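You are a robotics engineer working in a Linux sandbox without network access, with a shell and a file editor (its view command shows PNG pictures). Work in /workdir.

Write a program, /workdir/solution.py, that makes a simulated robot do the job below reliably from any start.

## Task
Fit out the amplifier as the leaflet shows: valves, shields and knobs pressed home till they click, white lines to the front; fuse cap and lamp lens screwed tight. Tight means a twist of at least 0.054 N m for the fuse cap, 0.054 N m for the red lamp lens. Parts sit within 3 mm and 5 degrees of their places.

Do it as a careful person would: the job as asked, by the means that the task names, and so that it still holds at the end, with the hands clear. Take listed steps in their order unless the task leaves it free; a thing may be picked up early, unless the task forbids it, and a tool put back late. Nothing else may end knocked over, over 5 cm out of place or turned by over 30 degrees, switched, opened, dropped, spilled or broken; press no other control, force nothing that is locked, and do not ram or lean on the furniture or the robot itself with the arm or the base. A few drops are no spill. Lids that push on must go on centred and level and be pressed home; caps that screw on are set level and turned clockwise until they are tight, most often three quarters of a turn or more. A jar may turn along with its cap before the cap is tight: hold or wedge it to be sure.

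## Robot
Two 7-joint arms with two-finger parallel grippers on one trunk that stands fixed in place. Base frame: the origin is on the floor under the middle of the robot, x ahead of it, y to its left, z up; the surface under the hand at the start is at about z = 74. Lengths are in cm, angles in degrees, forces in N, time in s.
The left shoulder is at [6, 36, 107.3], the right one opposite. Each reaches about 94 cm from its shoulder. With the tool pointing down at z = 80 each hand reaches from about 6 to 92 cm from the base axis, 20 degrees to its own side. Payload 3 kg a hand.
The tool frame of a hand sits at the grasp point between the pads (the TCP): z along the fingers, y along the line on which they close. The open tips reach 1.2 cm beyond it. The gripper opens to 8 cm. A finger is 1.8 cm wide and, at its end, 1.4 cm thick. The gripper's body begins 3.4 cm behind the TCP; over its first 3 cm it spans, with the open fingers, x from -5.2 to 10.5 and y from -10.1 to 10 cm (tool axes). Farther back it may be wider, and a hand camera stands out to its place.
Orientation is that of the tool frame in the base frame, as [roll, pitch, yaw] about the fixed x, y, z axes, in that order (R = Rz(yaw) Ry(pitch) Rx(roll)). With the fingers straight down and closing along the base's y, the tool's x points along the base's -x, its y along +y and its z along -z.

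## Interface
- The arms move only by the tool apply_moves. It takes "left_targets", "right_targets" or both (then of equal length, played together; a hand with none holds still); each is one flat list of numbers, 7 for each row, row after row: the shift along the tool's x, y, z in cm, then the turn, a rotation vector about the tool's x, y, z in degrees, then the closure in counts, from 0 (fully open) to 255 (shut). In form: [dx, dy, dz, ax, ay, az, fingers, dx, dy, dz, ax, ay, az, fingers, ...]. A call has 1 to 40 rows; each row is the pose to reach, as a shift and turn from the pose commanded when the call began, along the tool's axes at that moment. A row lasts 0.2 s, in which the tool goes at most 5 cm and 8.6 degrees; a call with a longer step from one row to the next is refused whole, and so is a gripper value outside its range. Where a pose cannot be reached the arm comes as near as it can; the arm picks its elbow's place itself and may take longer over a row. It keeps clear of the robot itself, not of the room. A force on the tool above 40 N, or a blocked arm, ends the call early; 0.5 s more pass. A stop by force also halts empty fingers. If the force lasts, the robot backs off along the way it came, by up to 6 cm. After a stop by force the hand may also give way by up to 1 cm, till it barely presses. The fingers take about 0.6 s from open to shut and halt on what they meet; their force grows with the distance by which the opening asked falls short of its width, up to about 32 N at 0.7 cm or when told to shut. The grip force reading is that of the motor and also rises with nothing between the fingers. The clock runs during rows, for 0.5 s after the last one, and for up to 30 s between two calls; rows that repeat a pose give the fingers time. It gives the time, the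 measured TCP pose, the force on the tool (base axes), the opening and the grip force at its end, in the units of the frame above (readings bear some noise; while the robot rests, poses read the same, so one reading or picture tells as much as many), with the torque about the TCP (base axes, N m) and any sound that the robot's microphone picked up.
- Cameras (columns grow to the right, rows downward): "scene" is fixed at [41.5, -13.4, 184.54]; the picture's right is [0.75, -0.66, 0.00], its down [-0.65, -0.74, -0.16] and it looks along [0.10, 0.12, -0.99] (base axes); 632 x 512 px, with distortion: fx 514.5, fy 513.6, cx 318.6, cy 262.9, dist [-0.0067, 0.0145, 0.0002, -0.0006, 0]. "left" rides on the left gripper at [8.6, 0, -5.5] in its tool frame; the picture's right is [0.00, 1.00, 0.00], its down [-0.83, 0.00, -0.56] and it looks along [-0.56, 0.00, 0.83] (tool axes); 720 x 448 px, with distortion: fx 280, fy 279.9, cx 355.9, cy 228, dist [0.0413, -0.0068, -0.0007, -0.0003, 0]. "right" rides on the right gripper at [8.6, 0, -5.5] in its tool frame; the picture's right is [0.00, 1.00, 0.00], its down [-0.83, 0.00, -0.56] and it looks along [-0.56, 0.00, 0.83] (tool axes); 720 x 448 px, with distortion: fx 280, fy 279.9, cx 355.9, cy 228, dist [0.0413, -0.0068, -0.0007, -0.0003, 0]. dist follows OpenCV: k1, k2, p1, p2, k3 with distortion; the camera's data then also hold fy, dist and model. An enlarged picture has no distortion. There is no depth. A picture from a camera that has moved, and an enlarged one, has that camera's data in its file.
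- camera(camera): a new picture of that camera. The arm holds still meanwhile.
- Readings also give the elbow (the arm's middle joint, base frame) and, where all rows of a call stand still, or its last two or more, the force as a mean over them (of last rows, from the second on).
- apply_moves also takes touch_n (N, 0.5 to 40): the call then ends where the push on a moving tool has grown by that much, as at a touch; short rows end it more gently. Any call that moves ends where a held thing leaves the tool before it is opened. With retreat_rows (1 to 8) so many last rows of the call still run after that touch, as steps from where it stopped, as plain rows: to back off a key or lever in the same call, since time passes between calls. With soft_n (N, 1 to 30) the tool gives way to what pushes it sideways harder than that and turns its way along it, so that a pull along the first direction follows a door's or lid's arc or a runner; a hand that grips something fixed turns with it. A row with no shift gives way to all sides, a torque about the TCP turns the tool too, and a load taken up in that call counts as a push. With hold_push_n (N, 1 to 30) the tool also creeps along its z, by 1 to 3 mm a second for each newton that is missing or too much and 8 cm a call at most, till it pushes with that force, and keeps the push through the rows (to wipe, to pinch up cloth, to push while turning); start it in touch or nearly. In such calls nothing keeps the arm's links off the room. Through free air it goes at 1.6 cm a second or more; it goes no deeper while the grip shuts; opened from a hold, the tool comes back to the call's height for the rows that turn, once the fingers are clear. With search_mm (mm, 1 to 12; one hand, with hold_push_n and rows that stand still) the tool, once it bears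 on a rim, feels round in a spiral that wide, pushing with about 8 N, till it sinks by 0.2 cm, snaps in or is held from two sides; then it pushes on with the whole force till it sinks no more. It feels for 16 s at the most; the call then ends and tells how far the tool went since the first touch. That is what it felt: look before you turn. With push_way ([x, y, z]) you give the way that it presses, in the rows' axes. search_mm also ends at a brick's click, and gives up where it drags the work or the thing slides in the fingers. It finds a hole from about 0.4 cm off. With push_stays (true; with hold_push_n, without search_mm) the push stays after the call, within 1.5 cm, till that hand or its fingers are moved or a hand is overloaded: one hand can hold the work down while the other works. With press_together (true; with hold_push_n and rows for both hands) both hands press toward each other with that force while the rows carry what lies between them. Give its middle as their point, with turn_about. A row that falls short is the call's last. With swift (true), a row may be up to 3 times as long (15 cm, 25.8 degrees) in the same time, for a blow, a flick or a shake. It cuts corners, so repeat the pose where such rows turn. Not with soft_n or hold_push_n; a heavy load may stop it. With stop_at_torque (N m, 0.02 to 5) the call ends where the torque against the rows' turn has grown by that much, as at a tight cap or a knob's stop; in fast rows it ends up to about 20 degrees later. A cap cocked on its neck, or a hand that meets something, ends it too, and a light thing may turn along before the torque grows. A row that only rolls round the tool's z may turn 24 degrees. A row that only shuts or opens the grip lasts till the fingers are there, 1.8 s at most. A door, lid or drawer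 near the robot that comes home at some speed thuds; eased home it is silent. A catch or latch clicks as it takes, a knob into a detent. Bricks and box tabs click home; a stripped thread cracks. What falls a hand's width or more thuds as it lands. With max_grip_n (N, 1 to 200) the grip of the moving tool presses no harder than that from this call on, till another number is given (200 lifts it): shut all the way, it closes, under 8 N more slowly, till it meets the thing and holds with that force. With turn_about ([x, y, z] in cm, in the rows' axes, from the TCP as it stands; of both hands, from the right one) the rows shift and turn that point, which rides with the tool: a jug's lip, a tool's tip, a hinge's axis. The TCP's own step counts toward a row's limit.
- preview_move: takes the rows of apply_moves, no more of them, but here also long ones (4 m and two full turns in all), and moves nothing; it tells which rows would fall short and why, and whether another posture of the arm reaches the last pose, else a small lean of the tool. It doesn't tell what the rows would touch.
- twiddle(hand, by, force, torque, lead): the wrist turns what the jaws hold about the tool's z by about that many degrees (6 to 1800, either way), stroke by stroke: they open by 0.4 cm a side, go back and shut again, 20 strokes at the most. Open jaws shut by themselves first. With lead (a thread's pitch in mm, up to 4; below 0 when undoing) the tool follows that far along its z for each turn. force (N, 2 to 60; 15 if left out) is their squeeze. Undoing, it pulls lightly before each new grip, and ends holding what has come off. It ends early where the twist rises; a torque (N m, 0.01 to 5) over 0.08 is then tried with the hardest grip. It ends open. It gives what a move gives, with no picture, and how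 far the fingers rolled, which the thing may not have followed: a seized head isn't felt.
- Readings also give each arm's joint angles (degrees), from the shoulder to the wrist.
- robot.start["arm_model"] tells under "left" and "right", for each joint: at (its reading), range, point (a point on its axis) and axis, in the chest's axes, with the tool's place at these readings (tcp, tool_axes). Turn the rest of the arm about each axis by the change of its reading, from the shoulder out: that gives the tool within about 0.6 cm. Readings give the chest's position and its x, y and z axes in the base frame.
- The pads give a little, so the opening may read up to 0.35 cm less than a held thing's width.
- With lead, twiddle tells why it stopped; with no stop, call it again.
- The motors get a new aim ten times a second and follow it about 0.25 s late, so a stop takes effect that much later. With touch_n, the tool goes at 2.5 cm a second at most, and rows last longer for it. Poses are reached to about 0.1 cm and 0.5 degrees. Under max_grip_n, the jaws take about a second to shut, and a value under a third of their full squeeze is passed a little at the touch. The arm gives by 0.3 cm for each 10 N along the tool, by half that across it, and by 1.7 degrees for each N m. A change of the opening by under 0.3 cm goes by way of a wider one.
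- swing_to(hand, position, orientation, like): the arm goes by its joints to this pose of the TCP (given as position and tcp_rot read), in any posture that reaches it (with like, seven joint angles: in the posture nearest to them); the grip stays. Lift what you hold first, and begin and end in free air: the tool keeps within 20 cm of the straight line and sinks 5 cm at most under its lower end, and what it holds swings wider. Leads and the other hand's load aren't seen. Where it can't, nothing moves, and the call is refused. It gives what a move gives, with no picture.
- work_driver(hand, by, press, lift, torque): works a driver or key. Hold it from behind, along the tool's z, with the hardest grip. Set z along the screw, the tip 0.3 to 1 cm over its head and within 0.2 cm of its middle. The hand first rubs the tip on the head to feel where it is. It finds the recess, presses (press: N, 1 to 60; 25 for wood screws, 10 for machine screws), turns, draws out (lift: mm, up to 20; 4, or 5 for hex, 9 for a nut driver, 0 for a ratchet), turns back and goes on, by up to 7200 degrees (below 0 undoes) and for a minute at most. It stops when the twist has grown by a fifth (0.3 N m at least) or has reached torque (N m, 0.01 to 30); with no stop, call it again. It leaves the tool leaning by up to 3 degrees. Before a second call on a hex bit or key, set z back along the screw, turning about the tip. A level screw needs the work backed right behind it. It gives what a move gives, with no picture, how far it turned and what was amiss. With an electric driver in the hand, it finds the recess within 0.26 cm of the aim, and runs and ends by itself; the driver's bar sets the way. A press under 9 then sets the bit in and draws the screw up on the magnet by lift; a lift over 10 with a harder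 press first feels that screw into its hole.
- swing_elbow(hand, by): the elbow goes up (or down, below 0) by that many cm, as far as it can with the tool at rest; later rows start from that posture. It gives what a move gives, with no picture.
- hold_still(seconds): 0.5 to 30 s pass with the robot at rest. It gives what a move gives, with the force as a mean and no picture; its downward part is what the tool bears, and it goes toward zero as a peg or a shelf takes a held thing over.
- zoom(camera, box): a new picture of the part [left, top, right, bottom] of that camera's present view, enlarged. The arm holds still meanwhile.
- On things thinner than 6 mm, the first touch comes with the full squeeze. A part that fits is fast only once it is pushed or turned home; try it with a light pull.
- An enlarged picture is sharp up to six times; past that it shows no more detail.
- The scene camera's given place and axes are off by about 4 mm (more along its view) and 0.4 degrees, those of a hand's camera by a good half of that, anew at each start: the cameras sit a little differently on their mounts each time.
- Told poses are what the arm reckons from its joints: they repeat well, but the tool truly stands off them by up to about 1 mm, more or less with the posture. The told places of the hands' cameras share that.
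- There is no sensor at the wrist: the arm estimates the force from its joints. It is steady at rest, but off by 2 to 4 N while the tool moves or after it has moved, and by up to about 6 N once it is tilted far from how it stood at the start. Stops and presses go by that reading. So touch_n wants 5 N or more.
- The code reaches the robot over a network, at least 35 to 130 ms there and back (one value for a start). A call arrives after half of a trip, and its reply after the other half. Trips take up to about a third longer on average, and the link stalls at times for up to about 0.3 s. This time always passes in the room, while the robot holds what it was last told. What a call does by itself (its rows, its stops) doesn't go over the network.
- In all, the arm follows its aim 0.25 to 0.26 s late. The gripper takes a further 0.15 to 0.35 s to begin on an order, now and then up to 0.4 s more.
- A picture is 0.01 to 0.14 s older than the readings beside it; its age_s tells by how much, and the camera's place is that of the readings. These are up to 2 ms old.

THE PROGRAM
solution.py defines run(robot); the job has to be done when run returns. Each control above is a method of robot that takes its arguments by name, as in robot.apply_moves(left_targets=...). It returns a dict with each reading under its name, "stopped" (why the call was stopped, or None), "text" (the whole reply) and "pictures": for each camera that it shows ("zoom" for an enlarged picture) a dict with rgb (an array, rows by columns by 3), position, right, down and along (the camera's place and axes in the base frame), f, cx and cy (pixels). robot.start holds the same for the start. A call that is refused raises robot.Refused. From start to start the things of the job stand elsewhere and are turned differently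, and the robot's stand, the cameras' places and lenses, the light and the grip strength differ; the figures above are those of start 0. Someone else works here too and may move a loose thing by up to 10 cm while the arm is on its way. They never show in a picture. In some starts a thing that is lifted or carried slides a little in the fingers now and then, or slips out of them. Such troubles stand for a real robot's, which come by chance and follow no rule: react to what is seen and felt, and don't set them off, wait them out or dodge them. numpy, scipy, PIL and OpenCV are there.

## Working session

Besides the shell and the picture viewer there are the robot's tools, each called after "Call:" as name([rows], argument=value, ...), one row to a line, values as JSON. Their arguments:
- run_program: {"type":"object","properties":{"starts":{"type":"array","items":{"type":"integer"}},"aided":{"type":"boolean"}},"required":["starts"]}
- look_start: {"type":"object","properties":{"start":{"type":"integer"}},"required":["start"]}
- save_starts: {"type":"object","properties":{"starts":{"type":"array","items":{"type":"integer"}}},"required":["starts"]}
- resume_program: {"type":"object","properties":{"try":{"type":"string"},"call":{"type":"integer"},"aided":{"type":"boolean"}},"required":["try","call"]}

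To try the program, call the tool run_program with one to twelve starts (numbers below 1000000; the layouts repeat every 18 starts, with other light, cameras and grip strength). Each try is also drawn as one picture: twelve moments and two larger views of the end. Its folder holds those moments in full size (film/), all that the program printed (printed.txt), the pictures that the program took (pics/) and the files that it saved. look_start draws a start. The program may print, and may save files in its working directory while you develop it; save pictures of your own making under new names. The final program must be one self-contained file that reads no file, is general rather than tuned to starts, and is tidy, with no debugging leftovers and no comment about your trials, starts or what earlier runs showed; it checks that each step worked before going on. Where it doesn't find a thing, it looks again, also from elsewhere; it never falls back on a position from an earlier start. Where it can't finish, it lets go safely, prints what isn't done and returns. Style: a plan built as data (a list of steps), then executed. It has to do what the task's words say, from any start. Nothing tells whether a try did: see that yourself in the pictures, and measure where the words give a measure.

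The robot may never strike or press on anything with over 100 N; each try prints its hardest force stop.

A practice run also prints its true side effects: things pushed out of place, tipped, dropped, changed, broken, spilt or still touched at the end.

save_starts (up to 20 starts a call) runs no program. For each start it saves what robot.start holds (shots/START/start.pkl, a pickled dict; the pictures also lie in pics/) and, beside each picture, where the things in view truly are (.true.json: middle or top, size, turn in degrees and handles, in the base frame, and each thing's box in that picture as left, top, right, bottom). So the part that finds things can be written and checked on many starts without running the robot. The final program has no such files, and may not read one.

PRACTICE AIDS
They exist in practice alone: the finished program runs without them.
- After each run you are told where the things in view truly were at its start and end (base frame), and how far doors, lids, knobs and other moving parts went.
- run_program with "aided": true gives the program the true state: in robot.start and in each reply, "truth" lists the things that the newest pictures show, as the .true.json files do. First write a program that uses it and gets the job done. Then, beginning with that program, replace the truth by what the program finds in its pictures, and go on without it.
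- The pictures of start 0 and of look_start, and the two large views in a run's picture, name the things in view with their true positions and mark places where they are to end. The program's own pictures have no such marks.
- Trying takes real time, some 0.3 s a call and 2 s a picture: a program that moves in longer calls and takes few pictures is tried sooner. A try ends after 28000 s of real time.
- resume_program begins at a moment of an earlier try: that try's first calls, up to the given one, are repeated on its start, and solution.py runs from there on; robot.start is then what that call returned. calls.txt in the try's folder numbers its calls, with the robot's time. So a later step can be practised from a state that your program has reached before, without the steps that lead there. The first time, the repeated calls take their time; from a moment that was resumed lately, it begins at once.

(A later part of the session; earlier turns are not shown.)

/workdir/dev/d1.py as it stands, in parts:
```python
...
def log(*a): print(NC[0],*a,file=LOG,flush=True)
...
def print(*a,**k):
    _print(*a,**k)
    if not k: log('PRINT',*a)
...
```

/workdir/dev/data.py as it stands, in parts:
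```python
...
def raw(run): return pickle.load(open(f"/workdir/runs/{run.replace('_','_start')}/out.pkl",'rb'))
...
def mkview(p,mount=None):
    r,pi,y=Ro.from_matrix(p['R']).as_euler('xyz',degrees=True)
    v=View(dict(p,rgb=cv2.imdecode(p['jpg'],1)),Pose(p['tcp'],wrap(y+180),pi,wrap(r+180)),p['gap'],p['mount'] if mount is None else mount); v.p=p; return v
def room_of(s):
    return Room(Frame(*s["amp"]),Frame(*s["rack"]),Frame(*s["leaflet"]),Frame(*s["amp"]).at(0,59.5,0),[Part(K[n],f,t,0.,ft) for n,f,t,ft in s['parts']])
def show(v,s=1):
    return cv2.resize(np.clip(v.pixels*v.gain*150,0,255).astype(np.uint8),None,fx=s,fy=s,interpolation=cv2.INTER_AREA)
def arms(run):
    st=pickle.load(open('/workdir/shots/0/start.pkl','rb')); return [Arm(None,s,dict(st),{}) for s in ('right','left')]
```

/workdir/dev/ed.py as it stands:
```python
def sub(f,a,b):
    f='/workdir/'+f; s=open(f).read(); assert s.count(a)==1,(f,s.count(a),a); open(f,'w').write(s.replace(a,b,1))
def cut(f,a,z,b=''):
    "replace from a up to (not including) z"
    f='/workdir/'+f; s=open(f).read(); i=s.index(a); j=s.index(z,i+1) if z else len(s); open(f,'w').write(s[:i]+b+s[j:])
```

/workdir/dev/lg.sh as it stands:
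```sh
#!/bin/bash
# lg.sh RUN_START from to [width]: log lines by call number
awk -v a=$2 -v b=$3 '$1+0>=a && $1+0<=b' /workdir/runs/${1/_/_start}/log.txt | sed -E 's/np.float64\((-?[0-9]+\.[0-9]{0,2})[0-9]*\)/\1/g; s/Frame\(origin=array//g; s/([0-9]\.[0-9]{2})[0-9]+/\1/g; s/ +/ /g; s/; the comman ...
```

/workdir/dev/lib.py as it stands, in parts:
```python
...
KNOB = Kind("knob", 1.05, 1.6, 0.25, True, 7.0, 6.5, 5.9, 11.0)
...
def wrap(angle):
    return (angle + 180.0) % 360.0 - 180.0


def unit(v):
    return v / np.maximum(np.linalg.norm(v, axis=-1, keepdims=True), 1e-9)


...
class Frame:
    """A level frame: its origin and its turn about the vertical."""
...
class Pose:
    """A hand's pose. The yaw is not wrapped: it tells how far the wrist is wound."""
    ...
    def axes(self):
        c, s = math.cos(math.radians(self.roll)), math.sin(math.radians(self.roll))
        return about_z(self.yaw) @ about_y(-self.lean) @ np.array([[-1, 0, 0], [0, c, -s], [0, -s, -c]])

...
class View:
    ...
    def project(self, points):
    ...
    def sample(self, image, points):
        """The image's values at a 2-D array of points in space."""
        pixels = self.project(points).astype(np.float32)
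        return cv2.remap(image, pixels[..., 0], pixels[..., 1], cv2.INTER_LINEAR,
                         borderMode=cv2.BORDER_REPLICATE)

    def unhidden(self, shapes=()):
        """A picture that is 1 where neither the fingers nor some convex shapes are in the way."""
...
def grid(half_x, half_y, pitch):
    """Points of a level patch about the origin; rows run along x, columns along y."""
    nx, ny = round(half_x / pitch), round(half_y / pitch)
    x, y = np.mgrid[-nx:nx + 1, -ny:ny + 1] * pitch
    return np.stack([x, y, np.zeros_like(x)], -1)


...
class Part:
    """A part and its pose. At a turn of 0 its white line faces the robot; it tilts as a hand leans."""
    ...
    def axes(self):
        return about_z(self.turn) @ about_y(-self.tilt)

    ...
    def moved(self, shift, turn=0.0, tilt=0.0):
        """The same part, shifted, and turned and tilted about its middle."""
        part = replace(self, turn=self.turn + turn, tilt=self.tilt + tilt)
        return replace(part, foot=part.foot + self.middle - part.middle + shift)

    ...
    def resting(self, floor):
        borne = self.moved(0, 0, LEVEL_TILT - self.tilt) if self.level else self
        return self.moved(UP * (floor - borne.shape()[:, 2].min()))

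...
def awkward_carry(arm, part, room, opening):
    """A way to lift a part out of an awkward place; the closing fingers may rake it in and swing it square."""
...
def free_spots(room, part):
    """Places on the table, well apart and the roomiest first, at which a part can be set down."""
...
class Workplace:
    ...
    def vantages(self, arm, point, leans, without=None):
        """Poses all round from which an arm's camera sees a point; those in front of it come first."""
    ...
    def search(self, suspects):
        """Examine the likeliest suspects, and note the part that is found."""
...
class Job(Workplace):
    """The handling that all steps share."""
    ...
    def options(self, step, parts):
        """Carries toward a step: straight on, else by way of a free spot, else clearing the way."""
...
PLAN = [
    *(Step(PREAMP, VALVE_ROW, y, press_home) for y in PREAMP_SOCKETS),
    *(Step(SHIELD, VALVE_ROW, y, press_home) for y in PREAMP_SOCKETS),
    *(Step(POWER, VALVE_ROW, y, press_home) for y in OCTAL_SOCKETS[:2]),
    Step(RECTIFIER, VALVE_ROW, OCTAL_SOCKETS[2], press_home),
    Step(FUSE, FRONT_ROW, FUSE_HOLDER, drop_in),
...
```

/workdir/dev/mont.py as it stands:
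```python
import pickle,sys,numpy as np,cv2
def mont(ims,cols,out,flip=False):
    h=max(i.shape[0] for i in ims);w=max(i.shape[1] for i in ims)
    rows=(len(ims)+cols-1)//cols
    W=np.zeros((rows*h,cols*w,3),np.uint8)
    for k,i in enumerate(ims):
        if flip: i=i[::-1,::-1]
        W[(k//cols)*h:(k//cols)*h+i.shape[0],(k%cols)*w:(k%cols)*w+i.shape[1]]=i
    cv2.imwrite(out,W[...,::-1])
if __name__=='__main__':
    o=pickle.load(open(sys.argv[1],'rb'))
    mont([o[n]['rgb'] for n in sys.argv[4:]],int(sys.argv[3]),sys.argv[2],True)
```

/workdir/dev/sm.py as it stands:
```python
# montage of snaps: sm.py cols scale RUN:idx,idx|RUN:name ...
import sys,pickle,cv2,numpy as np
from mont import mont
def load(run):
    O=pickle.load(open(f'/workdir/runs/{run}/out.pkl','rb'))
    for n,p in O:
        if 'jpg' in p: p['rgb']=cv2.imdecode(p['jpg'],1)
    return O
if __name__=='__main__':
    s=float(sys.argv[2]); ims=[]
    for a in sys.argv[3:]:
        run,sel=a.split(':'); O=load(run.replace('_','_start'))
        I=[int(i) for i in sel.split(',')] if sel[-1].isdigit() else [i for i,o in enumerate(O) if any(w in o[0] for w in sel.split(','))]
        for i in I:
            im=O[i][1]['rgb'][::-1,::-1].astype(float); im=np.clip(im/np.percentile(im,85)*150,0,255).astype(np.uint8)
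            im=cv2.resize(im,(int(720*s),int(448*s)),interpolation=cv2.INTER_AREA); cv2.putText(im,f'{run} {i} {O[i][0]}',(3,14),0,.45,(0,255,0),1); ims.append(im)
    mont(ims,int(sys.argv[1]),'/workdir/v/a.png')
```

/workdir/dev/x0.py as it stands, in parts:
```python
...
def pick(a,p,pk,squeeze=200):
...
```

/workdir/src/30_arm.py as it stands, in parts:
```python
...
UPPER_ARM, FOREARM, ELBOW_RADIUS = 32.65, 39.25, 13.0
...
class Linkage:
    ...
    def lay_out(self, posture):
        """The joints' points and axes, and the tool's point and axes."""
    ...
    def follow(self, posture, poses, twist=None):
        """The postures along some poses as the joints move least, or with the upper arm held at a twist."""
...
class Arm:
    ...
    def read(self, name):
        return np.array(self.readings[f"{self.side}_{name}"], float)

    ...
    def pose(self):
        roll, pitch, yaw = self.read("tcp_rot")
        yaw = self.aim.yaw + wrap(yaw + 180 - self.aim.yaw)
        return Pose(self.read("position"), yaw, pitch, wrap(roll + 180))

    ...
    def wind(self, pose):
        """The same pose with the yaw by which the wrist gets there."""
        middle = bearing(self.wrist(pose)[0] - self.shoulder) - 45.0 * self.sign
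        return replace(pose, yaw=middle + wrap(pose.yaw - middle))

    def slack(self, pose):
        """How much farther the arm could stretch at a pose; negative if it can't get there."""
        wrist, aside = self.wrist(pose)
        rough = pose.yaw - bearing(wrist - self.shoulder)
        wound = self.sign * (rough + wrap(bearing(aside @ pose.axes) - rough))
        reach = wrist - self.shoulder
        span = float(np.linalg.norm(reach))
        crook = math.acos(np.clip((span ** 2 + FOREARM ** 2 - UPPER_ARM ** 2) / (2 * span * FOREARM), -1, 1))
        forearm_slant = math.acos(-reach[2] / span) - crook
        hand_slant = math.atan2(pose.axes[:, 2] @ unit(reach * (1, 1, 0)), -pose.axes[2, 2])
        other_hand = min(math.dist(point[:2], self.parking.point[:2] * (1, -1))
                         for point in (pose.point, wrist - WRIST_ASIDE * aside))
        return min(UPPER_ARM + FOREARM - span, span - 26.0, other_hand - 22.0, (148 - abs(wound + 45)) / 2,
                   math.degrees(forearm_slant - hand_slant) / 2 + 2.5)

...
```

View /workdir/runs/030_start54/film.png

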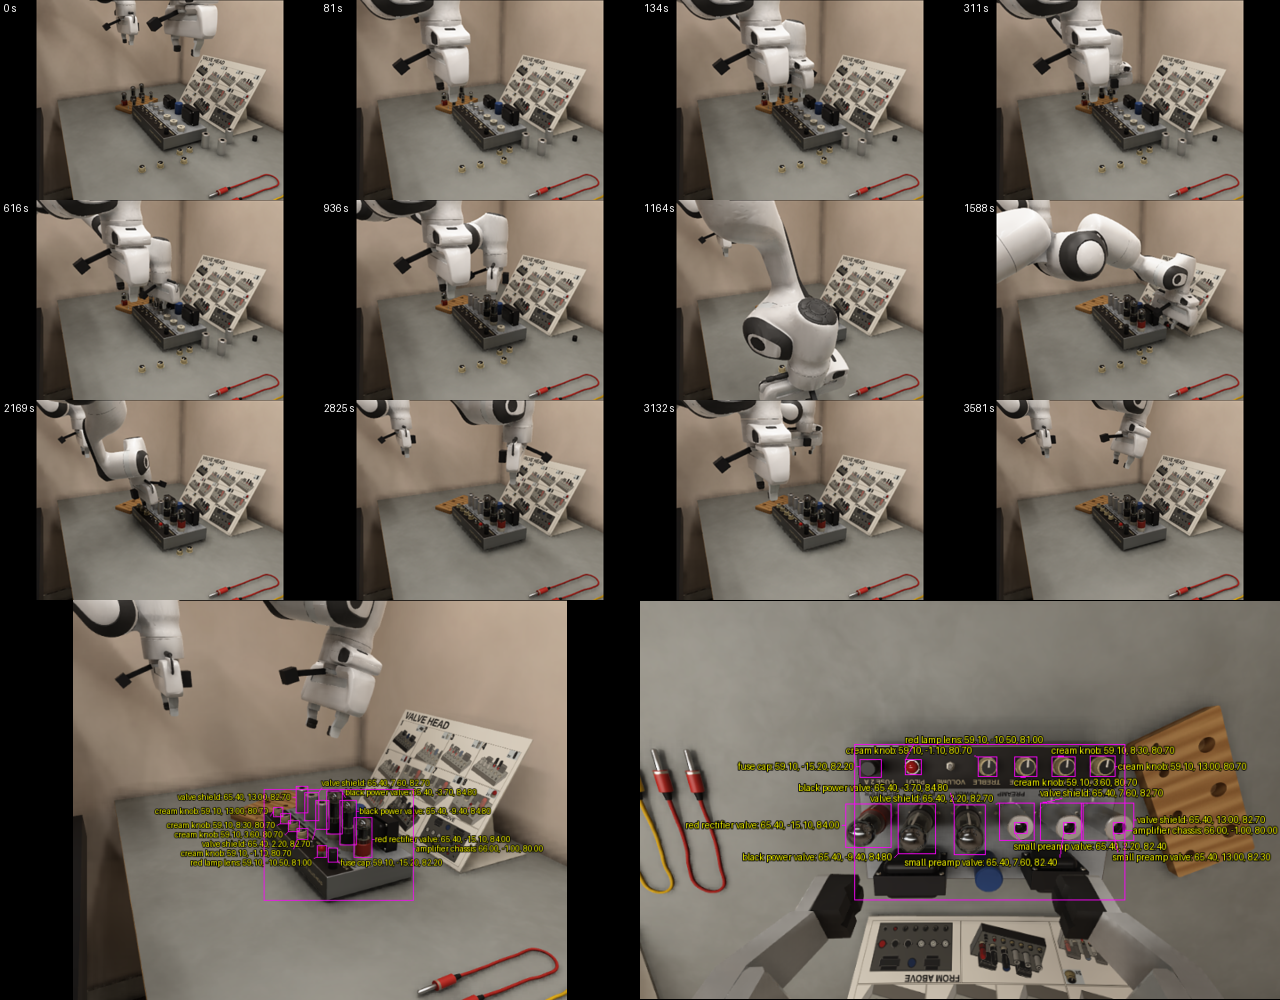

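```bash
cd /workdir && export OMP_NUM_THREADS=1 OPENBLAS_NUM_THREADS=1; dev/lg.sh 030_54 1355 1392 230; dev/lg.sh 030_54 1550 1565 230; sed -n '1360,1392p' runs/030_start54/calls.txt | tr '\n' ';'; cd dev; python3 sm.py 4 0.55 030_54:137,138,139,140,143,144,145,146,217,218,212,213
```

```text
1360 TURN 0.24 True []
1360 FETCH knob right m1.9 [ 61.25 -21.5 74. ] turn -4 yaw 56>85 lean 30 roll 0 open 3.0 tilt 0>0 -> [ 44.01 -36.03 74. ] t=2206
1374 ! ['stopped in row 1 (right hand): the force on the tool passed its limit at 40 N (the readings are from after the stop)']
1374 gap 1.98 41.1 [-26. 46. 41. 128. 38. -6. -92.]
1375 ! ['stopped in row 2 (right hand): the force on the tool passed its limit at 40 N (the readings are from after the stop)']
1375 RAISE the right hand was held up (stopped in row 2 (right hand): the force on the tool passed its limit at 40 N (the readings are from after the stop))
1375 PRINT Trouble with the knob: the right hand was held up (stopped in row 2 (right hand): the force on the tool passed its limit at 40 N (the readings are from after the stop)).
1377 SWING r [-26. 46. 41. 128. 38. -6. -92.] [ 11. -13. 1. 141. 0. 52. -14.] 6s strain 0.0
1387 push False -0.24[-1 -0 5] end -0.24
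1552 TURN -0.25 True []
1552 FETCH knob right m2.2 [ 61.33 -21.4 74. ] turn -8 yaw 82>110 lean 10 roll 0 open 3.0 tilt 0>0 -> [ 44.01 -36.03 74. ] t=2532
1559 gap 1.91 41.3 [ 18. 36. -2. 121. 29. 22. -96.]
1561 ! ['stopped in row 21 (right hand): the held thing left the tool']
1561 RAISE the right hand was held up (stopped in row 21 (right hand): the held thing left the tool)
1561 PRINT Trouble with the knob: the right hand was held up (stopped in row 21 (right hand): the held thing left the tool).
1360 2206.3 s zoom;1361 2217.4 s apply_moves;1362 2218.4 s hold_still;1363 2218.4 s zoom;1364 2220.4 s apply_moves;1365 2222.0 s apply_moves;1366 2223.1 s hold_still;1367 2223.8 s apply_moves;1368 2224.8 s hold_still;1369 2225.6 s apply_moves;1370 2226.6 s hold_still;1371 2227.4 s apply_moves;1372 2228.4 s hold_still;1373 2229.2 s apply_moves;1374 2230.2 s apply_moves;1375 2230.9 s apply_moves;1376 2235.4 s apply_moves;1377 2236.7 s swing_to;1378 2240.9 s apply_moves;1379 2242.1 s apply_moves;1380 2243.1 s hold_still;1381 2243.8 s apply_moves;1382 2244.6 s apply_moves;1383 2245.3 s apply_moves;1384 2246.1 s apply_moves;1385 2246.8 s apply_moves;1386 2247.6 s apply_moves;1387 2248.3 s apply_moves;1388 2249.9 s apply_moves;1389 2251.2 s apply_moves;1390 2254.4 s apply_moves;1391 2255.1 s apply_moves;1392 2259.7 s apply_moves;
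```

View /workdir/v/a.png

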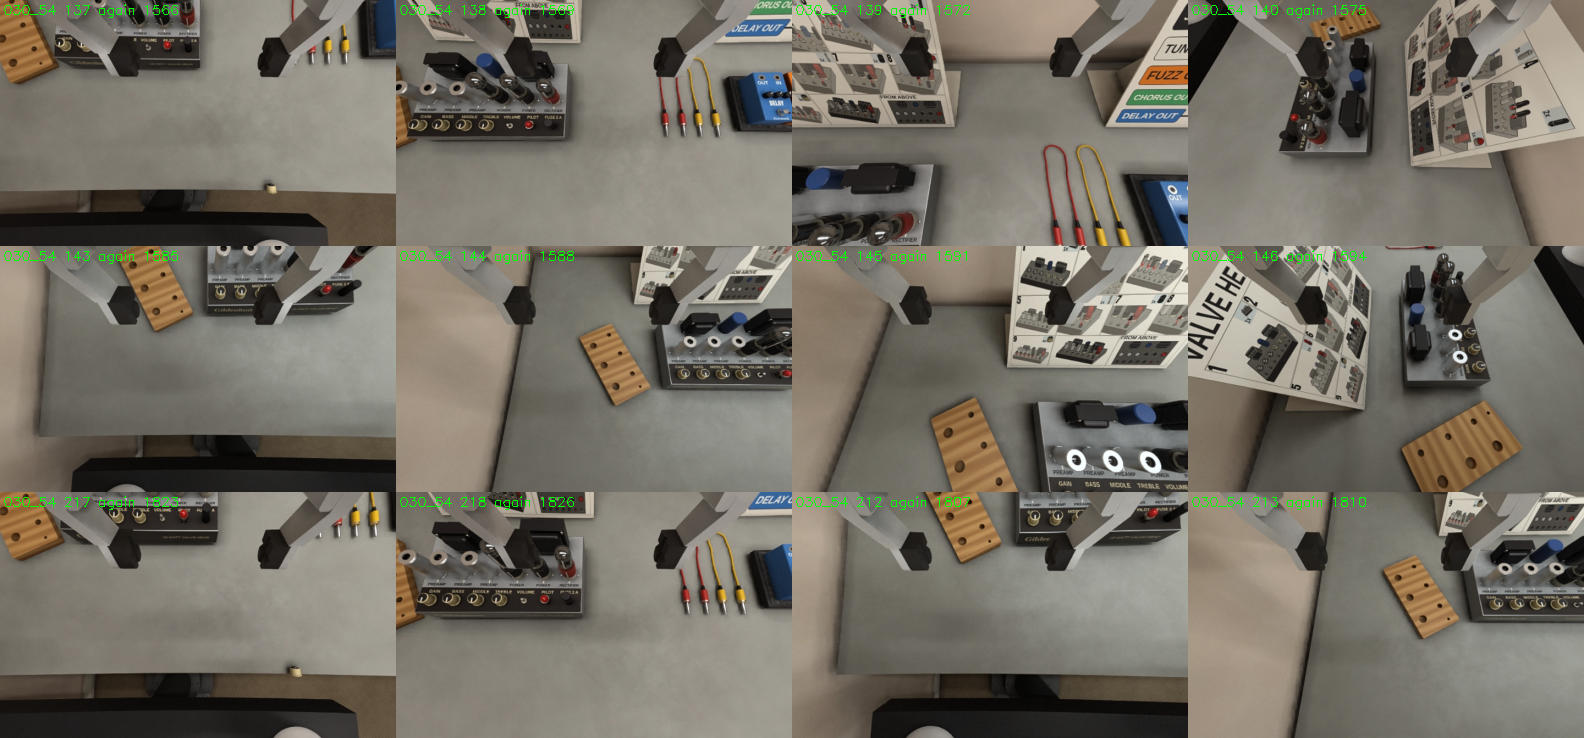

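```bash
cd /workdir && cat src/20_view.py | sed -n 1,110p; grep -n "MAP" src/*.py; sed -n '/^def spot_parts/,/^def /p' src/28_see.py; cat dev/data.py
```

```text
# ---------------------------------------------------------------- pictures

CAMERA_AXES = about_y(-34.2) @ about_z(90.0)


class View:
    """A picture, levelled in brightness and tint, and the hand and camera that took it."""

    def __init__(self, picture, hand, gap, mount):
        self.hand, self.gap = hand, gap
        self.pixels = np.asarray(picture["rgb"])
        some = self.pixels[::4, ::4].reshape(-1, 3) + 1.0
        level = np.percentile(some.mean(-1), 75)
        tint = np.median(some / some.mean(-1, keepdims=True), 0)
        self.gain = np.float32(1 / (max(level, 4.0) * np.clip(tint, 0.88, 1.12)))
        r, g, b = cv2.split(np.float32(self.pixels) * self.gain)
        total = r + g + b + 0.3
        self.colours = np.dstack([np.log(total / 3 - 0.02), 4 * (r - g) / total, 4 * (g - b) / total])
        self.size = np.array(total.shape[::-1])
        self.focal = np.array([picture["f"], picture.get("fy", picture["f"])])
        self.centre = np.array([picture["cx"], picture["cy"]])
        self.dist = np.array(picture.get("dist", np.zeros(5)), float)
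        self.remount(mount)

    @property
    def shade(self):
        return self.colours[..., 0].copy()

    @property
    def gray(self):
        return np.exp(self.colours[..., 0]) - 0.08

    @property
    def red(self):
        return self.colours[..., 1] / 4

    @property
    def yellow(self):
        return self.colours[..., 2] / 4

    def remount(self, mount):
        """Place the camera on the hand, off its nominal seat by a shift and a turn in tool axes."""
        self.eye = self.hand.to_base(CAMERA + mount[:3])
        self.axes = self.hand.axes @ cv2.Rodrigues(np.radians(mount[3:]))[0] @ CAMERA_AXES

    def project(self, points):
        local = (np.asarray(points, float) - self.eye) @ self.axes
        depth = np.maximum(local[..., 2], 0.01)
        x, y = np.clip(local[..., 0] / depth, -1.7, 1.7), np.clip(local[..., 1] / depth, -1.7, 1.7)
        k1, k2, p1, p2, k3 = self.dist
        r2 = x * x + y * y
        k = 1 + r2 * (k1 + r2 * (k2 + r2 * k3))
        bent = np.stack([x * k + 2 * p1 * x * y + p2 * (r2 + 2 * x * x),
                         y * k + p1 * (r2 + 2 * y * y) + 2 * p2 * x * y], -1)
        return bent * self.focal + self.centre

    def shows(self, points, margin=2):
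        pixels = self.project(points)
        return ((pixels >= margin) & (pixels <= self.size - 1 - margin)).all(-1)

    def sample(self, image, points):
        """The image's values at a 2-D array of points in space."""
        pixels = self.project(points).astype(np.float32)
        return cv2.remap(image, pixels[..., 0], pixels[..., 1], cv2.INTER_LINEAR,
                         borderMode=cv2.BORDER_REPLICATE)

    def unhidden(self, shapes=()):
        """A picture that is 1 where neither the fingers nor some convex shapes are in the way."""
        mask = np.ones(self.size[::-1], np.float32)
        mask[[0, -1]] = mask[:, [0, -1]] = 0
        finger = np.array([(x, self.gap / 2 + y, z) for x in (-1.05, 1.05)
                           for y, z in ((-0.1, 1.3), (1.7, 1.3), (2.9, -2.0), (2.9, -5.0), (-0.1, -5.0))])
        for shape in (*shapes, *(self.hand.to_base(finger * (1, side, 1)) for side in (-1, 1))):
            cv2.fillConvexPoly(mask, cv2.convexHull(self.project(shape).astype(np.int32)), 0)
        return mask

    def pixel_size(self, point):
        return float(np.linalg.norm(point - self.eye) / self.focal[0])


def grid(half_x, half_y, pitch):
    """Points of a level patch about the origin; rows run along x, columns along y."""
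    nx, ny = round(half_x / pitch), round(half_y / pitch)
    x, y = np.mgrid[-nx:nx + 1, -ny:ny + 1] * pitch
    return np.stack([x, y, np.zeros_like(x)], -1)


def disc(points, centre, radius, soft):
    """1 inside a disc and 0 outside it, with a soft edge."""
    distance = np.hypot(points[..., 0] - centre[0], points[..., 1] - centre[1])
    return np.clip((radius - distance) / soft + 0.5, 0, 1)


def correlate(image, pattern, mask=None):
    mask = None if mask is None else mask.astype(np.float32)
    scores = cv2.matchTemplate(image.astype(np.float32), pattern.astype(np.float32),
                               cv2.TM_CCOEFF_NORMED, mask=mask)
    return np.where(np.abs(scores) <= 1.001, scores, 0.0)


def peak(scores):
    """The best score and its offset from the middle of the map, to a fraction of a cell."""
    i, j = np.unravel_index(np.argmax(scores), scores.shape)
    if min(i, j) == 0 or i == scores.shape[0] - 1 or j == scores.shape[1] - 1:
        return 0.0, np.zeros(2)
    fine = [0.5 * (a - c) / min(a - 2 * b + c, -1e-9)
            for a, b, c in (scores[i - 1:i + 2, j], scores[i, j - 1:j + 2])]
    return float(scores[i, j]), np.array([i, j]) + fine - (np.array(scores.shape) - 1) / 2
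src/28_see.py:5:MAP_PITCH = 0.15
src/28_see.py:6:TABLE_MAP = grid(33.0, 60.0, MAP_PITCH) + (68.0, -2.0, TABLE)
src/28_see.py:7:WIDE_MAP = grid(40.0, 66.0, MAP_PITCH) + (64.0, 2.0, TABLE)
src/28_see.py:19:    cells = (frame.to_base(grid(half_x, half_y, MAP_PITCH)) - TABLE_MAP[0, 0]) / MAP_PITCH
src/28_see.py:29:        size = [2 * round(length / MAP_PITCH) + 1 for length in box]
src/28_see.py:32:        found.append((mean, frame.at(*(offset * MAP_PITCH), 0)))
src/28_see.py:41:    shade = mosaic(views, "shade", TABLE_MAP + 0.2 * UP)
src/28_see.py:56:    points = TABLE_MAP + RACK_TOP * UP
src/28_see.py:88:    points = TABLE_MAP + 0.4 * UP
src/28_see.py:91:        gaudy &= solid.distance(TABLE_MAP) > 2.5
src/28_see.py:96:        half = np.array(size) * MAP_PITCH / 2
src/28_see.py:99:            top = TABLE_MAP[0, 0] + (*np.multiply(middle, MAP_PITCH), 8.0 if bulky else 1.5)
src/28_see.py:107:    points = grid(outer, outer, MAP_PITCH)
src/28_see.py:135:    maps = np.sort([cv2.dilate(likeness(view, kind, TABLE_MAP), np.ones((3, 3), np.uint8))
src/28_see.py:141:        if all(solid.distance(TABLE_MAP[cell]) > 0.4 for solid in solids):
src/28_see.py:142:            found.append((float(scores[cell]), TABLE_MAP[cell]))
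src/28_see.py:143:        scores[np.linalg.norm(TABLE_MAP - TABLE_MAP[cell], axis=-1) < 2 * kind.radius] = 0
src/28_see.py:164:    points = grid(reach + 2.0, reach + 2.0, MAP_PITCH) + near
src/29_stray.py:109:    points = np.dstack([WIDE_MAP[..., :2], room.floor(WIDE_MAP) + kind.radius])
src/29_stray.py:116:        layers.append(cv2.GaussianBlur(layer, (0, 0), 0.5 * kind.radius / MAP_PITCH))
def spot_parts(views, kind, solids):
    """Places on the table that look like such a part from two sides, with scores, best first."""
    maps = np.sort([cv2.dilate(likeness(view, kind, TABLE_MAP), np.ones((3, 3), np.uint8))
                    for view in views], 0)
    scores = cv2.GaussianBlur(0.25 * maps[-1] + 0.55 * maps[-2] + 0.2 * maps[-3:][0], (0, 0), 0.8)
    found = []
    while scores.max() > 0.3:
        cell = np.unravel_index(scores.argmax(), scores.shape)
        if all(solid.distance(TABLE_MAP[cell]) > 0.4 for solid in solids):
            found.append((float(scores[cell]), TABLE_MAP[cell]))
        scores[np.linalg.norm(TABLE_MAP - TABLE_MAP[cell], axis=-1) < 2 * kind.radius] = 0
    return found


OUTLINES = {KNOB: ((0.88, 1.6),), SHIELD: ((0.7, 5.8),), CAP: ((0.88, 0.0), (0.88, 1.9), (0.8, 2.0)),
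            LENS: ((0.76, 1.1), (0.71, 1.45), (0.54, 1.74), (0.3, 1.93), (0.02, 2.0))}


def line_turn(views, top):
import pickle,cv2,numpy as np,glob,functools
from scipy.spatial.transform import Rotation as Ro
from lib import *
np.set_printoptions(precision=2,suppress=True,linewidth=200)
K={k.name:k for k in (PREAMP,SHIELD,POWER,RECTIFIER,FUSE,CAP,LENS,KNOB)}
TN={PREAMP:'small preamp valve',SHIELD:'valve shield',POWER:'black power valve',RECTIFIER:'red rectifier valve',FUSE:'fuse',CAP:'fuse cap',LENS:'red lamp lens',KNOB:'cream knob'}
@functools.lru_cache(4)
def raw(run): return pickle.load(open(f"/workdir/runs/{run.replace('_','_start')}/out.pkl",'rb'))
def runs(p): return sorted(f.split('/')[-2].replace('start','') for f in glob.glob(f'/workdir/runs/{p}_start*/out.pkl'))
def mkview(p,mount=None):
    r,pi,y=Ro.from_matrix(p['R']).as_euler('xyz',degrees=True)
    v=View(dict(p,rgb=cv2.imdecode(p['jpg'],1)),Pose(p['tcp'],wrap(y+180),pi,wrap(r+180)),p['gap'],p['mount'] if mount is None else mount); v.p=p; return v
def room_of(s):
    return Room(Frame(*s["amp"]),Frame(*s["rack"]),Frame(*s["leaflet"]),Frame(*s["amp"]).at(0,59.5,0),[Part(K[n],f,t,0.,ft) for n,f,t,ft in s['parts']])
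def show(v,s=1):
    return cv2.resize(np.clip(v.pixels*v.gain*150,0,255).astype(np.uint8),None,fx=s,fy=s,interpolation=cv2.INTER_AREA)
def arms(run):
    st=pickle.load(open('/workdir/shots/0/start.pkl','rb')); return [Arm(None,s,dict(st),{}) for s in ('right','left')]
```

```bash
cd /workdir/dev && export OMP_NUM_THREADS=1 OPENBLAS_NUM_THREADS=1 && cat > t41.py <<'E'
from data import *
O=raw('030_54')
def back(v,px,z):
    r=least_squares(lambda p:v.project(np.r_[p,z])-px,[40,0]); return r.x
v=mkview(O[137][1]); s=.55
f=lambda x,y:np.array([719-x/s,447-y/s])
print('knob',back(v,f(271,188),75),'edge',back(v,f(100,190),74),back(v,f(271,192),74),back(v,f(390,193),74),'corners',back(v,f(395,0),74),back(v,f(395,245),74))
v=mkview(O[143][1]); print(back(v,f(40,434-246),74),back(v,f(55,0),74))
v=mkview(O[139][1]); print(back(v,f(1020-792,64),74))
ims=[]
for i in (137,217):
    v=mkview(O[i][1]); p=v.project(np.r_[back(mkview(O[137][1]),f(271,188),75),75]).astype(int)
    ims.append(cv2.resize(show(v)[p[1]-25:p[1]+25,p[0]-35:p[0]+35][::-1,::-1],None,fx=6,fy=6,interpolation=cv2.INTER_CUBIC))
# coverage map
V=[mkview(O[i][1]) for i in range(137,149)]
P=grid(45,75,.3)+(60,0,75); n=sum((v.sample(v.unhidden(),P)==1)*1 for v in V)
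c=cv2.applyColorMap(np.uint8(np.clip(n,0,5)*51),cv2.COLORMAP_JET)[::-1,::-1,::-1][:300]
cv2.imwrite('../v/a.png',np.hstack(ims+[c])[...,::-1])
E
python3 t41.py
```

```text
knob [ 25.61 -35.86] edge [24.47  7.32] [ 24.29 -36.26] [ 24.9  -64.93] corners [ 75.13 -69.83] [ 12.96 -64.87]
[25.3  58.19] [75.48 57.34]
[108.01 -39.36]
```

View /workdir/v/a.png

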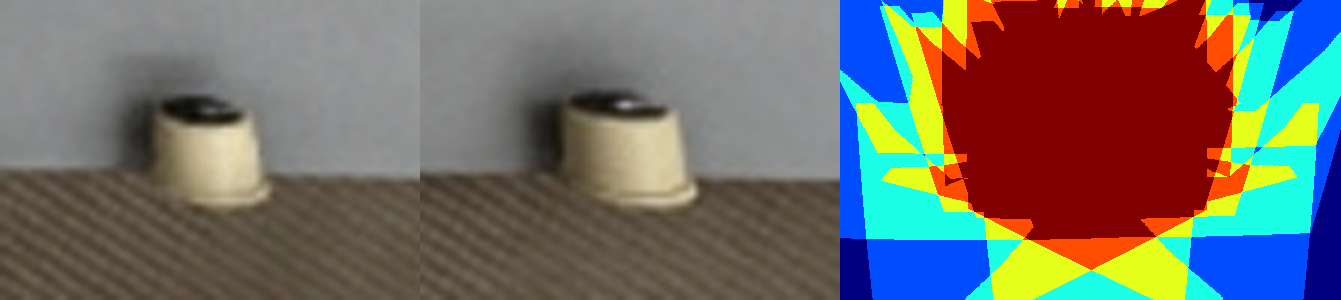

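```bash
cd /workdir/dev && export OMP_NUM_THREADS=1 OPENBLAS_NUM_THREADS=1 && cat > t42.py <<'E'
from data import *
import re
A=arms(0); a=A[0]; print(a.linkage.low,a.linkage.high)
def terms(a,pose):
    wrist, aside = a.wrist(pose); reach = wrist - a.shoulder; span = float(np.linalg.norm(reach))
    crook = math.acos(np.clip((span ** 2 + FOREARM ** 2 - UPPER_ARM ** 2) / (2 * span * FOREARM), -1, 1))
    fs = math.acos(-reach[2] / span) - crook
    hs = math.atan2(pose.axes[:, 2] @ unit(reach * (1, 1, 0)), -pose.axes[2, 2])
    return round(span,1), round(math.degrees(fs-hs),1), round(a.slack(pose),1)
rows=[]
for f in glob.glob('/workdir/runs/0[23][079]_start*/log.txt'):
    side='right'
    for l in open(f):
        m=re.search(r'FETCH.* (left|right) ',l)
        if m: side=m.group(1)
        m=re.search(r'^(\d+)\s+gap .*\[(.*)\]',l)
        if m:
            q=np.array(m.group(2).split(),float)
            if len(q)==7 and q[5]<12: rows.append((q[5],f.split('/')[-2],m.group(1),side,q))
for _,f,n,side,q in sorted(rows,key=lambda r:r[0]):
    a=A[side=='left']; _,_,tcp,ax=a.linkage.lay_out(q); r,p,y=Ro.from_matrix(ax).as_euler('xyz',degrees=True); pose=a.wind(Pose(tcp,wrap(y+180),p))
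    print(f,n,side[0],q.astype(int),tcp.round(),round(pose.yaw),round(p),terms(a,pose),a.linkage.follow(q,[pose]*10,0)[-1].round())
E
python3 t42.py
```

```text
[-164.  -99. -164.    6. -164.  -33. -209.] [164.  99. 164. 174. 164. 179. 119.]
030_start54 1374 r [-26  46  41 128  38  -6 -92] [ 61. -22.  76.] 54 30 (44.4, 0.3, 2.6) [  -2.   48.    0.  109. -102.  -25.   51.]
030_start49 1470 r [-35  24  25 157  21  -6 -71] [ 44. -43.  76.] 37 10 (30.4, 5.6, 4.4) [-30.  26.   0. 149. -67.  -6.   7.]
030_start51 1124 r [  0  26   7 150   5  -5 -21] [ 50. -30.  75.] 22 10 (34.7, 7.0, 6.0) [ -1.  27.   0. 149. -33.  -6.  10.]
027_start42 567 r [ 24  30 -21 144 -20  -4  57] [ 54. -34.  76.] -30 14 (37.5, 6.9, 6.0) [ 17.  30.   0. 146.  50. -12. -14.]
027_start42 1234 r [ 44  27 -35 158  -2  -4  80] [ 44. -36.  76.] -66 15 (30.3, 7.3, 4.3) [ 18.  33.   0. 133. 128. -20. -47.]
030_start48 1225 r [ 32  32 -10 138  17  -4  10] [ 56. -21.  76.] -3 16 (40.8, 8.1, 6.6) [ 10.  31.   0. 150.  10. -14.  20.]
030_start56 568 r [ 54  32 -17 142  20  -4  21] [ 49. -12.  75.] -1 15 (38.5, 6.7, 5.8) [ 51.  36.   0. 125.  79.  -5. -41.]
030_start55 655 r [ 18  32 -13 139   9  -4  19] [ 58. -35.  76.] -20 16 (40.4, 7.6, 6.3) [ 20.  37.   0. 124.  76.  -4. -50.]
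030_start55 1258 r [ -7  22   3 158 -13  -4 -10] [ 44. -36.  75.] 19 4 (30.1, 7.8, 4.1) [ -8.  23.   0. 156. -34.  -4.   7.]
027_start47 1195 r [ -5  22  -2 157 -33  -4  16] [ 44. -35.  75.] 10 5 (29.8, 7.3, 3.8) [ -2.  22.   0. 159. -12.  -5.  -0.]
030_start51 1241 r [ 18  24 -26 156 -31  -3  95] [ 44. -41.  75.] -70 10 (30.6, 8.5, 4.6) [-15.  22.   0. 149. -74.   8. 128.]
030_start52 1302 r [-10  21   8 158  -3  -3 -32] [ 44. -36.  76.] 32 5 (30.3, 9.0, 4.3) [ -8.  22.   0. 158. -26.  -5. -15.]
030_start52 1384 r [  5  22   4 155  43  -3 -39] [ 44. -36.  76.] 5 5 (30.3, 7.5, 4.3) [ 11.  23.   0. 153.  58.  -1. -51.]
030_start49 689 r [ 60  31 -22 144  17  -3  36] [ 48. -12.  76.] -11 15 (37.7, 8.8, 6.9) [ 54.  28.   0. 141.  51.  -4.   4.]
027_start47 1047 r [-11  21  11 158  11  -2 -59] [ 44. -36.  76.] 47 5 (30.2, 10.0, 4.2) [-15.  26.   0. 154. -61.  -4.  -1.]
030_start49 1370 r [-16  22   9 156  20  -2 -50] [ 44. -43.  75.] 22 5 (31.0, 9.4, 5.0) [-16.  23.   0. 158. -21.  -6. -21.]
030_start57 228 r [  8  53  -5  93 -33  -2  39] [ 82. -26.  80.] 0 36 (59.6, 8.5, 6.8) [  3.  53.   0.  90. -53.   2.  55.]
027_start40 1252 r [ 12  28  -5 144  33  -1 -16] [ 53. -36.  75.] -9 9 (36.9, 9.7, 7.4) [  3.  27.   0. 147.  12.  -4.   1.]
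030_start57 890 r [ 20  29  -1 142  11  -1  -8] [ 53. -22.  75.] 16 10 (38.8, 11.0, 8.0) [ 15.  29.   0. 142.  -7.  -1.   7.]
027_start46 231 r [  7  54  -7  92 -35   0  45] [ 82. -30.  79.] -5 35 (59.8, 9.7, 7.4) [  0.  54.   0.  89. -54.   4.  59.]
027_start44 1268 r [ 50  26 -34 154 -34   0 109] [ 44. -26.  75.] -56 15 (31.5, 10.0, 5.5) [  9.  22.   0. 148. -75.  14. 139.]
027_start47 621 r [ -35   27   28  147   47    0 -102] [ 49. -43.  76.] 44 15 (34.3, 8.4, 6.7) [  -4.   25.    0.  142.   76.   11. -123.]
030_start50 694 r [ 39  33 -34 143 -25   1  90] [ 53. -35.  75.] -54 20 (37.6, 9.4, 7.2) [ -2.  28.   0. 136. -77.  16. 127.]
030_start49 828 r [ 32  30 -42 154 -19   1 103] [ 44. -48.  76.] -90 20 (32.1, 10.4, 6.1) [-20.  22.   0. 147. -78.  19. 145.]
030_start55 1142 r [  0  21   7 154  47   2 -98] [ 44. -36.  76.] 58 5 (30.6, 11.5, 4.6) [   8.   21.    0.  152.   56.    5. -105.]
027_start44 316 r [11 67 -1 71 -2  2  3] [ 89. -21.  79.] 10 40 (66.7, 14.2, 5.2) [10. 67.  0. 71. -3.  2.  3.]
030_start53 1091 r [  -4   22   12  150   75    2 -119] [ 45. -37.  76.] 51 10 (30.1, 6.9, 4.1) [   8.   21.    0.  150.   77.    7. -120.]
027_start47 326 r [11 67 -5 70  9  3 -3] [ 90. -26.  80.] 5 40 (66.9, 15.0, 5.0) [ 6. 67.  0. 70. -9.  3. 10.]
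027_start43 1134 r [ 59  33 -25 138  -2   4  66] [ 50. -11.  76.] -26 15 (41.2, 16.5, 10.7) [ 26.  30.   0. 133. -57.  14. 107.]
030_start51 770 r [ -13   31   26  138   56    4 -112] [ 53. -27.  76.] 65 20 (38.4, 9.3, 7.1) [  14.   28.    0.  135.   77.   16. -125.]
030_start53 1027 r [ 46  30 -15 140  10   4  36] [ 50. -14.  76.] -13 10 (39.9, 16.0, 10.5) [ 22.  29.   0. 137. -42.   8.  76.]
030_start56 679 r [ 28  45 -14 112  39   5 -19] [ 70. -25.  76.] 0 21 (52.0, 14.0, 9.5) [ 16.  39.   0. 124.  13.  -3.   7.]
030_start54 1480 r [ 14  21  -7 154  31   5  46] [ 45. -36.  76.] -69 0 (31.9, 16.7, 5.9) [ -0.  20.   0. 155.  -1.   5.  71.]
027_start44 1191 r [ 20  21  -3 154  13   5 -63] [ 44. -26.  76.] 67 0 (32.4, 16.9, 6.4) [ 14.  21.   0. 154.   1.   5. -54.]
030_start49 1225 r [ -6  32   4 134   8   5 -24] [ 59. -38.  75.] 13 10 (42.9, 16.9, 10.9) [  0.  32.   0. 133.  22.   6. -35.]
030_start49 1306 r [   2   22   -6  154   27    5 -173] [ 44. -43.  75.] 143 0 (31.8, 15.7, 5.8) [ -10.   21.    0.  155.    2.    4. -154.]
029_start907 501 r [  3  21  -8 154  30   6  66] [ 44. -44.  76.] -100 0 (31.7, 16.4, 5.7) [-11.  20.   0. 155.   2.   4.  87.]
029_start907 784 r [  4  22  -8 154  30   6 -33] [ 43. -43.  75.] 0 -1 (31.7, 16.4, 5.7) [-11.  21.   0. 155.  -3.   4.  -9.]
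030_start50 1168 r [  19   22  -11  154   44    6 -178] [ 43. -37.  75.] 143 0 (30.8, 14.6, 4.8) [  -2.   20.    0.  157.    0.    2. -145.]
030_start56 1142 r [   6   21   -1  153   53    6 -110] [ 44. -38.  76.] 62 5 (30.5, 12.1, 4.5) [   5.   21.    0.  153.   53.    5. -110.]
027_start46 1244 r [ 36  27 -27 148 -28   6 107] [ 48. -31.  75.] -67 15 (34.9, 14.9, np.float64(8.7)) [  3.  25.   0. 144. -64.  16. 133.]
027_start44 229 r [  8  53   6  93 -28   6  22] [ 79. -15.  78.] 16 29 (59.9, 16.4, 10.7) [16. 52.  0. 95. -0.  4.  1.]
029_start905 262 l [ 19  21  -1 153   1   6  64] [44. 24. 76.] 47 0 (33.0, 18.0, 7.0) [ 17.  21.   0. 153.  -2.   6.  66.]
030_start54 1162 r [ 19  23  -2 150   2   7 -62] [ 46. -24.  75.] 77 0 (34.8, 19.5, 8.8) [ 16.  23.   0. 150.  -3.   7. -58.]
030_start57 582 r [ 12  40   1 118  14   7 -22] [ 67. -23.  76.] 21 15 (50.4, 18.6, 11.8) [ 13.  40.   0. 118.  17.   7. -24.]
030_start50 484 l [ 13  17  -1 147  28   8 -45] [52. 29. 81.] -30 10 (35.5, 18.0, 9.5) [ 12.  17.   0. 147.  24.   7. -42.]
030_start48 297 r [ 6 64  0 73 -6  8  7] [ 89. -27.  79.] 5 35 (66.2, 20.1, 5.7) [ 6. 64.  0. 73. -5.  8.  7.]
030_start54 1291 r [  7  33   4 130  16   8 -43] [ 60. -27.  76.] 38 10 (44.8, 19.8, 12.4) [ 12.  33.   0. 129.  27.  10. -52.]
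027_start47 280 r [ 13  64   0  73  10   8 -11] [ 87. -18.  79.] 14 35 (66.2, 19.9, 5.7) [13. 64.  0. 73.  7.  8. -8.]
030_start51 455 l [-11  24  21 138  13   9 -58] [58. 26. 81.] -53 15 (40.9, 20.6, 12.8) [ 14.  23.   0. 135.  42.  14. -80.]
027_start44 679 r [ 13  64   4  76   4   9 -10] [ 84. -14.  77.] 20 31 (65.4, 20.9, 6.5) [ 17.  64.   0.  76.  10.   9. -13.]
030_start48 338 r [  -5   70   19   66  -60   10 -139] [ 88. -20.  79.] 191 -40 (66.5, 13.8, 5.4) [  11.   66.    0.   72.   -0.    2. -180.]
030_start48 608 r [ 44  37  -8 123 -29  10  67] [52. -1. 75.] -1 15 (47.6, 19.2, 10.3) [ 35.  37.   0. 122. -43.  13.  77.]
029_start913 442 r [  24   32    0  131  -21   10 -136] [ 54. -12.  76.] 180 -8 (44.1, 20.8, 12.9) [  24.   32.    0.  131.  -20.   10. -137.]
029_start902 536 l [   4   25   16  134   -7   10 -122] [57. 15. 82.] -146 -3 (46.2, 38.2, 20.2) [  22.   25.    0.  127.   -6.   26. -119.]
027_start47 1121 r [ -16   20   12  154   -7   10 -132] [ 44. -36.  76.] 134 5 (32.4, 21.8, 6.4) [   2.   19.    0.  154.   19.   11. -151.]
030_start53 872 r [  4  24   2 146  -5  10  -9] [ 50. -31.  76.] 20 0 (36.8, 22.1, 10.8) [  7.  24.   0. 146.   0.  10. -13.]
027_start42 909 r [ 21  25   1 144  -3  11  49] [ 48. -19.  76.] -24 0 (37.9, 23.0, 11.9) [ 22.  25.   0. 144.  -0.  11.  47.]
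030_start50 1087 r [   6   25   -4  144   12   11 -192] [ 51. -36.  76.] 183 0 (37.8, 22.7, np.float64(5.2)) [  -0.   25.    0.  144.    0.   11. -183.]
030_start48 237 l [  21   70   24   66  -65   11 -137] [ 70. -19.  80.] -219 -41 (66.3, 13.2, 5.6) [  39.   65.    0.   72.  -12.    1. -168.]
030_start51 986 r [ 17  26   2 143  -3  11  34] [ 49. -21.  75.] -12 0 (38.5, 23.3, 12.5) [ 20.  26.   0. 143.   0.  11.  32.]
027_start40 375 l [   6   28    4  127  -10   11 -171] [64. 25. 82.] -190 -14 (46.3, 22.9, np.float64(7.2)) [  11.   28.    0.  127.   -1.   11. -178.]
029_start45 662 r [ -8  25  16 148 -39  11  46] [ 45. -25.  75.] -1 -1 (34.4, 19.2, 8.4) [ 16.  23.   0. 150.   2.   7.  16.]
030_start49 479 l [-11  28  22 133   7  11 -55] [60. 24. 80.] -56 15 (43.4, 22.1, 13.5) [ 15.  26.   0. 131.  40.  15. -79.]
030_start57 1050 r [  6  40   2 117  24  11 -48] [ 67. -29.  75.] 32 14 (50.6, 21.6, 13.3) [  8.  40.   0. 117.  29.  12. -52.]
```

```bash
cd /workdir/dev && export OMP_NUM_THREADS=1 OPENBLAS_NUM_THREADS=1 && python3 - <<'E'
from ed import *
sub('src/30_arm.py','math.degrees(forearm_slant - hand_slant) / 2 + 2.5)','math.degrees(forearm_slant - hand_slant) - 2.5)')
E
cd .. && ./build.sh dev/d1.py && cd dev && cat t31.py && cat > t43.py <<'E'
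from data import *
import time
O=raw('030_54'); S=[p for n,p in O if n=='state'][-1]
class R: start=pickle.load(open('/workdir/shots/0/start.pkl','rb')); Refused=Exception
j=Job(R); 
for a in j.arms: a.amp=Frame(*S['amp'])
for x in (25.6,29,33):
  for y in (-55,-36,-20,0,36):
    j.room=room_of(S); o=[]
    for turn in (0,90):
        p=Part(KNOB,np.array([x,y,74.]),turn).moved(0,0,90).resting(74.); j.room.parts.append(p)
        t=time.time(); c=next(filter(None,j.options(PLAN[-1],[p])),None); j.room.parts.pop()
        o.append(c and '%s m%.1f lean %.0f yaw %.0f'%(c.arm.side[0],c.merit,c.pick.lean,c.pick.yaw))
    print(x,y,[len(j.vantages(a,p.middle,(10,0,25,-15,-25))) for a in j.arms],o,flush=True)
E
timeout 500 python3 t43.py
```

```text
# dead-end statistics: t31.py first last   (or a list of seeds after -)
import sys,time,pickle,numpy as np
from lib import *
import world
np.set_printoptions(precision=1,suppress=True,linewidth=200)
class Bot:
    start=pickle.load(open('/workdir/shots/0/start.pkl','rb'))
def setup(seed):
    rng=np.random.default_rng(seed); n=seed%18; j=Job(Bot()); j.room=R=world.mkroom(n)
    for a in j.arms: a.amp=R.amp
    i=rng.integers(17)
    for s in PLAN[:i]:
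        p=[p for p in R.loose() if p.kind is s.kind][0]; p.take_pose(s.goal(j.arms[0])); p.fitted=True
    s=PLAN[i]; L=[p for p in R.loose() if p.kind is s.kind]; p=L[0]
    u=[rng.uniform(0,.1),rng.uniform(0,1),1][rng.choice(3,p=[.45,.45,.1])]; at=p.middle+u*(s.goal(j.arms[0]).middle-p.middle)
    for _ in range(300):
        tilt=rng.choice([0,90,90,180]) if p.kind in LOOSE_KINDS else 90
        q=p.moved(at-p.middle+np.r_[rng.normal(size=2)*rng.choice([2,3,6]),0],rng.uniform(0,360),tilt); q=q.resting(R.floor(q.middle))
        pts=q.to_base(np.linspace([0,0,.3],[0,0,q.kind.height-.3],8))
        if min(o.distance(pts).min() for o in R.solids(p))>(q.kind.radius-.02 if q.lying else .28) and (q.lying or min(o.distance(q.middle+[0,0,.7]) for o in R.solids(p))>q.kind.radius): p.take_pose(q); break
    if R.floor(p.middle)<78:
        for k,o in enumerate(L[1:]): o.take_pose(PLAN[i+k].goal(j.arms[0])); o.fitted=True
        s=PLAN[i+len(L)-1]
    return j,s,p
def D(R,p): return '%s%s/%.0f/%.0f'%(p.kind.name[:6],R.amp.from_base(p.middle),wrap(p.turn),p.tilt)
if __name__=='__main__':
  for seed in (map(int,sys.argv[2:]) if sys.argv[1]=='-' else range(int(sys.argv[1]),int(sys.argv[2]))):
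    j,s,p=setup(seed); R=j.room; t=time.time(); o=[D(R,p)]
    try:
        for k in range(10):
            c=j.choose(s); a=c.arm; o.append('%s%s:%.1f%s'%(a.side[0],'' if c.part is p else '*'+c.part.kind.name[:3],c.merit,'(o%.1f s%.0f l%.0f)'%(c.opening,wrap(c.pick.yaw-c.part.turn),c.pick.lean)))
            a.route(a.parking,c.pick.raised(clear_height(c.pick,c.part)),c.opening,R.solids(off_wall=0),NO_LOAD)
            a.route(c.pick.raised(3),c.place.raised(3),2*c.part.kind.radius,R.solids(c.part,0),c.place.from_base(c.goal.shape(.3)[::3]))
            if c.goal.fitted: o.append('OK'); break
            g=c.goal; c.part.take_pose(g.moved(0,0,90*round(g.tilt/90)-g.tilt).resting(R.floor(g.middle)))
        else: o.append('DEAD loop')
    except Trouble as e: o.append('DEAD '+str(e))
    print(seed,seed%18,*o,'%.0fs'%(time.time()-t),flush=True)
25.6 -55 [18, 2] ['r m1.8 lean -24 yaw 0', 'r m1.5 lean -45 yaw -90']
25.6 -36 [3, 2] ['r m1.6 lean -38 yaw 0', 'r m1.6 lean -39 yaw -19']
25.6 -20 [11, 12] ['r m1.7 lean 28 yaw 180', 'r m1.6 lean -31 yaw 90']
25.6 0 [56, 56] ['r m2.1 lean -0 yaw 180', 'r m1.2 lean 0 yaw 90']
25.6 36 [2, 1] [None, None]
29 -55 [23, 0] ['r m1.9 lean -14 yaw 0', 'r m1.6 lean 30 yaw 90']
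29 -36 [9, 0] ['r m1.7 lean -30 yaw 0', 'r m1.6 lean -31 yaw 19']
29 -20 [19, 5] ['r m1.8 lean 19 yaw 180', 'r m1.7 lean -24 yaw 90']
29 0 [59, 59] ['r m2.1 lean -0 yaw 180', 'r m1.2 lean -0 yaw 90']
29 36 [0, 6] [None, None]
33 -55 [29, 0] ['r m2.0 lean -3 yaw -0', 'r m1.6 lean 30 yaw 90']
33 -36 [17, 0] ['r m1.8 lean 20 yaw 180', 'r m0.9 lean -50 yaw -90']
33 -20 [26, 0] ['r m1.9 lean -8 yaw 0', 'r m1.9 lean -12 yaw 90']
33 0 [62, 62] ['r m2.1 lean -0 yaw 180', 'r m1.2 lean -0 yaw 90']
33 36 [0, 12] [None, None]
```

```bash
cd /workdir/dev && export OMP_NUM_THREADS=1 OPENBLAS_NUM_THREADS=1 && cat > t44.py <<'E'
exec(open('t43.py').read().split('for x in')[0])
j.room=R=room_of(S); p=Part(KNOB,np.array([33,36,74.]),0).moved(0,0,90).resting(74.); R.parts.append(p)
print(np.array(free_spots(R,p))[:,:2].tolist())
l=awkward_carry(j.arms[1],p,R,3.0); print(l.merit,l.pick)
E
python3 t44.py
```

```text
[[44.01597870933583, -43.03301384001103], [55.015976864176196, -43.02664253648721], [72.01597401256585, -43.01679597649584], [45.01018644748147, -33.03243630801763], [63.011921056363114, -36.02201003538965], [44.00439452111069, -23.033017194846735], [43.978909307015385, 20.966975424514715]]
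0.6739088962664681 Pose(point=array([33.  , 36.  , 75.55]), yaw=-179.99999999999997, lean=np.float64(19.71449277046025), roll=np.float64(0.0002030144135357519))
```

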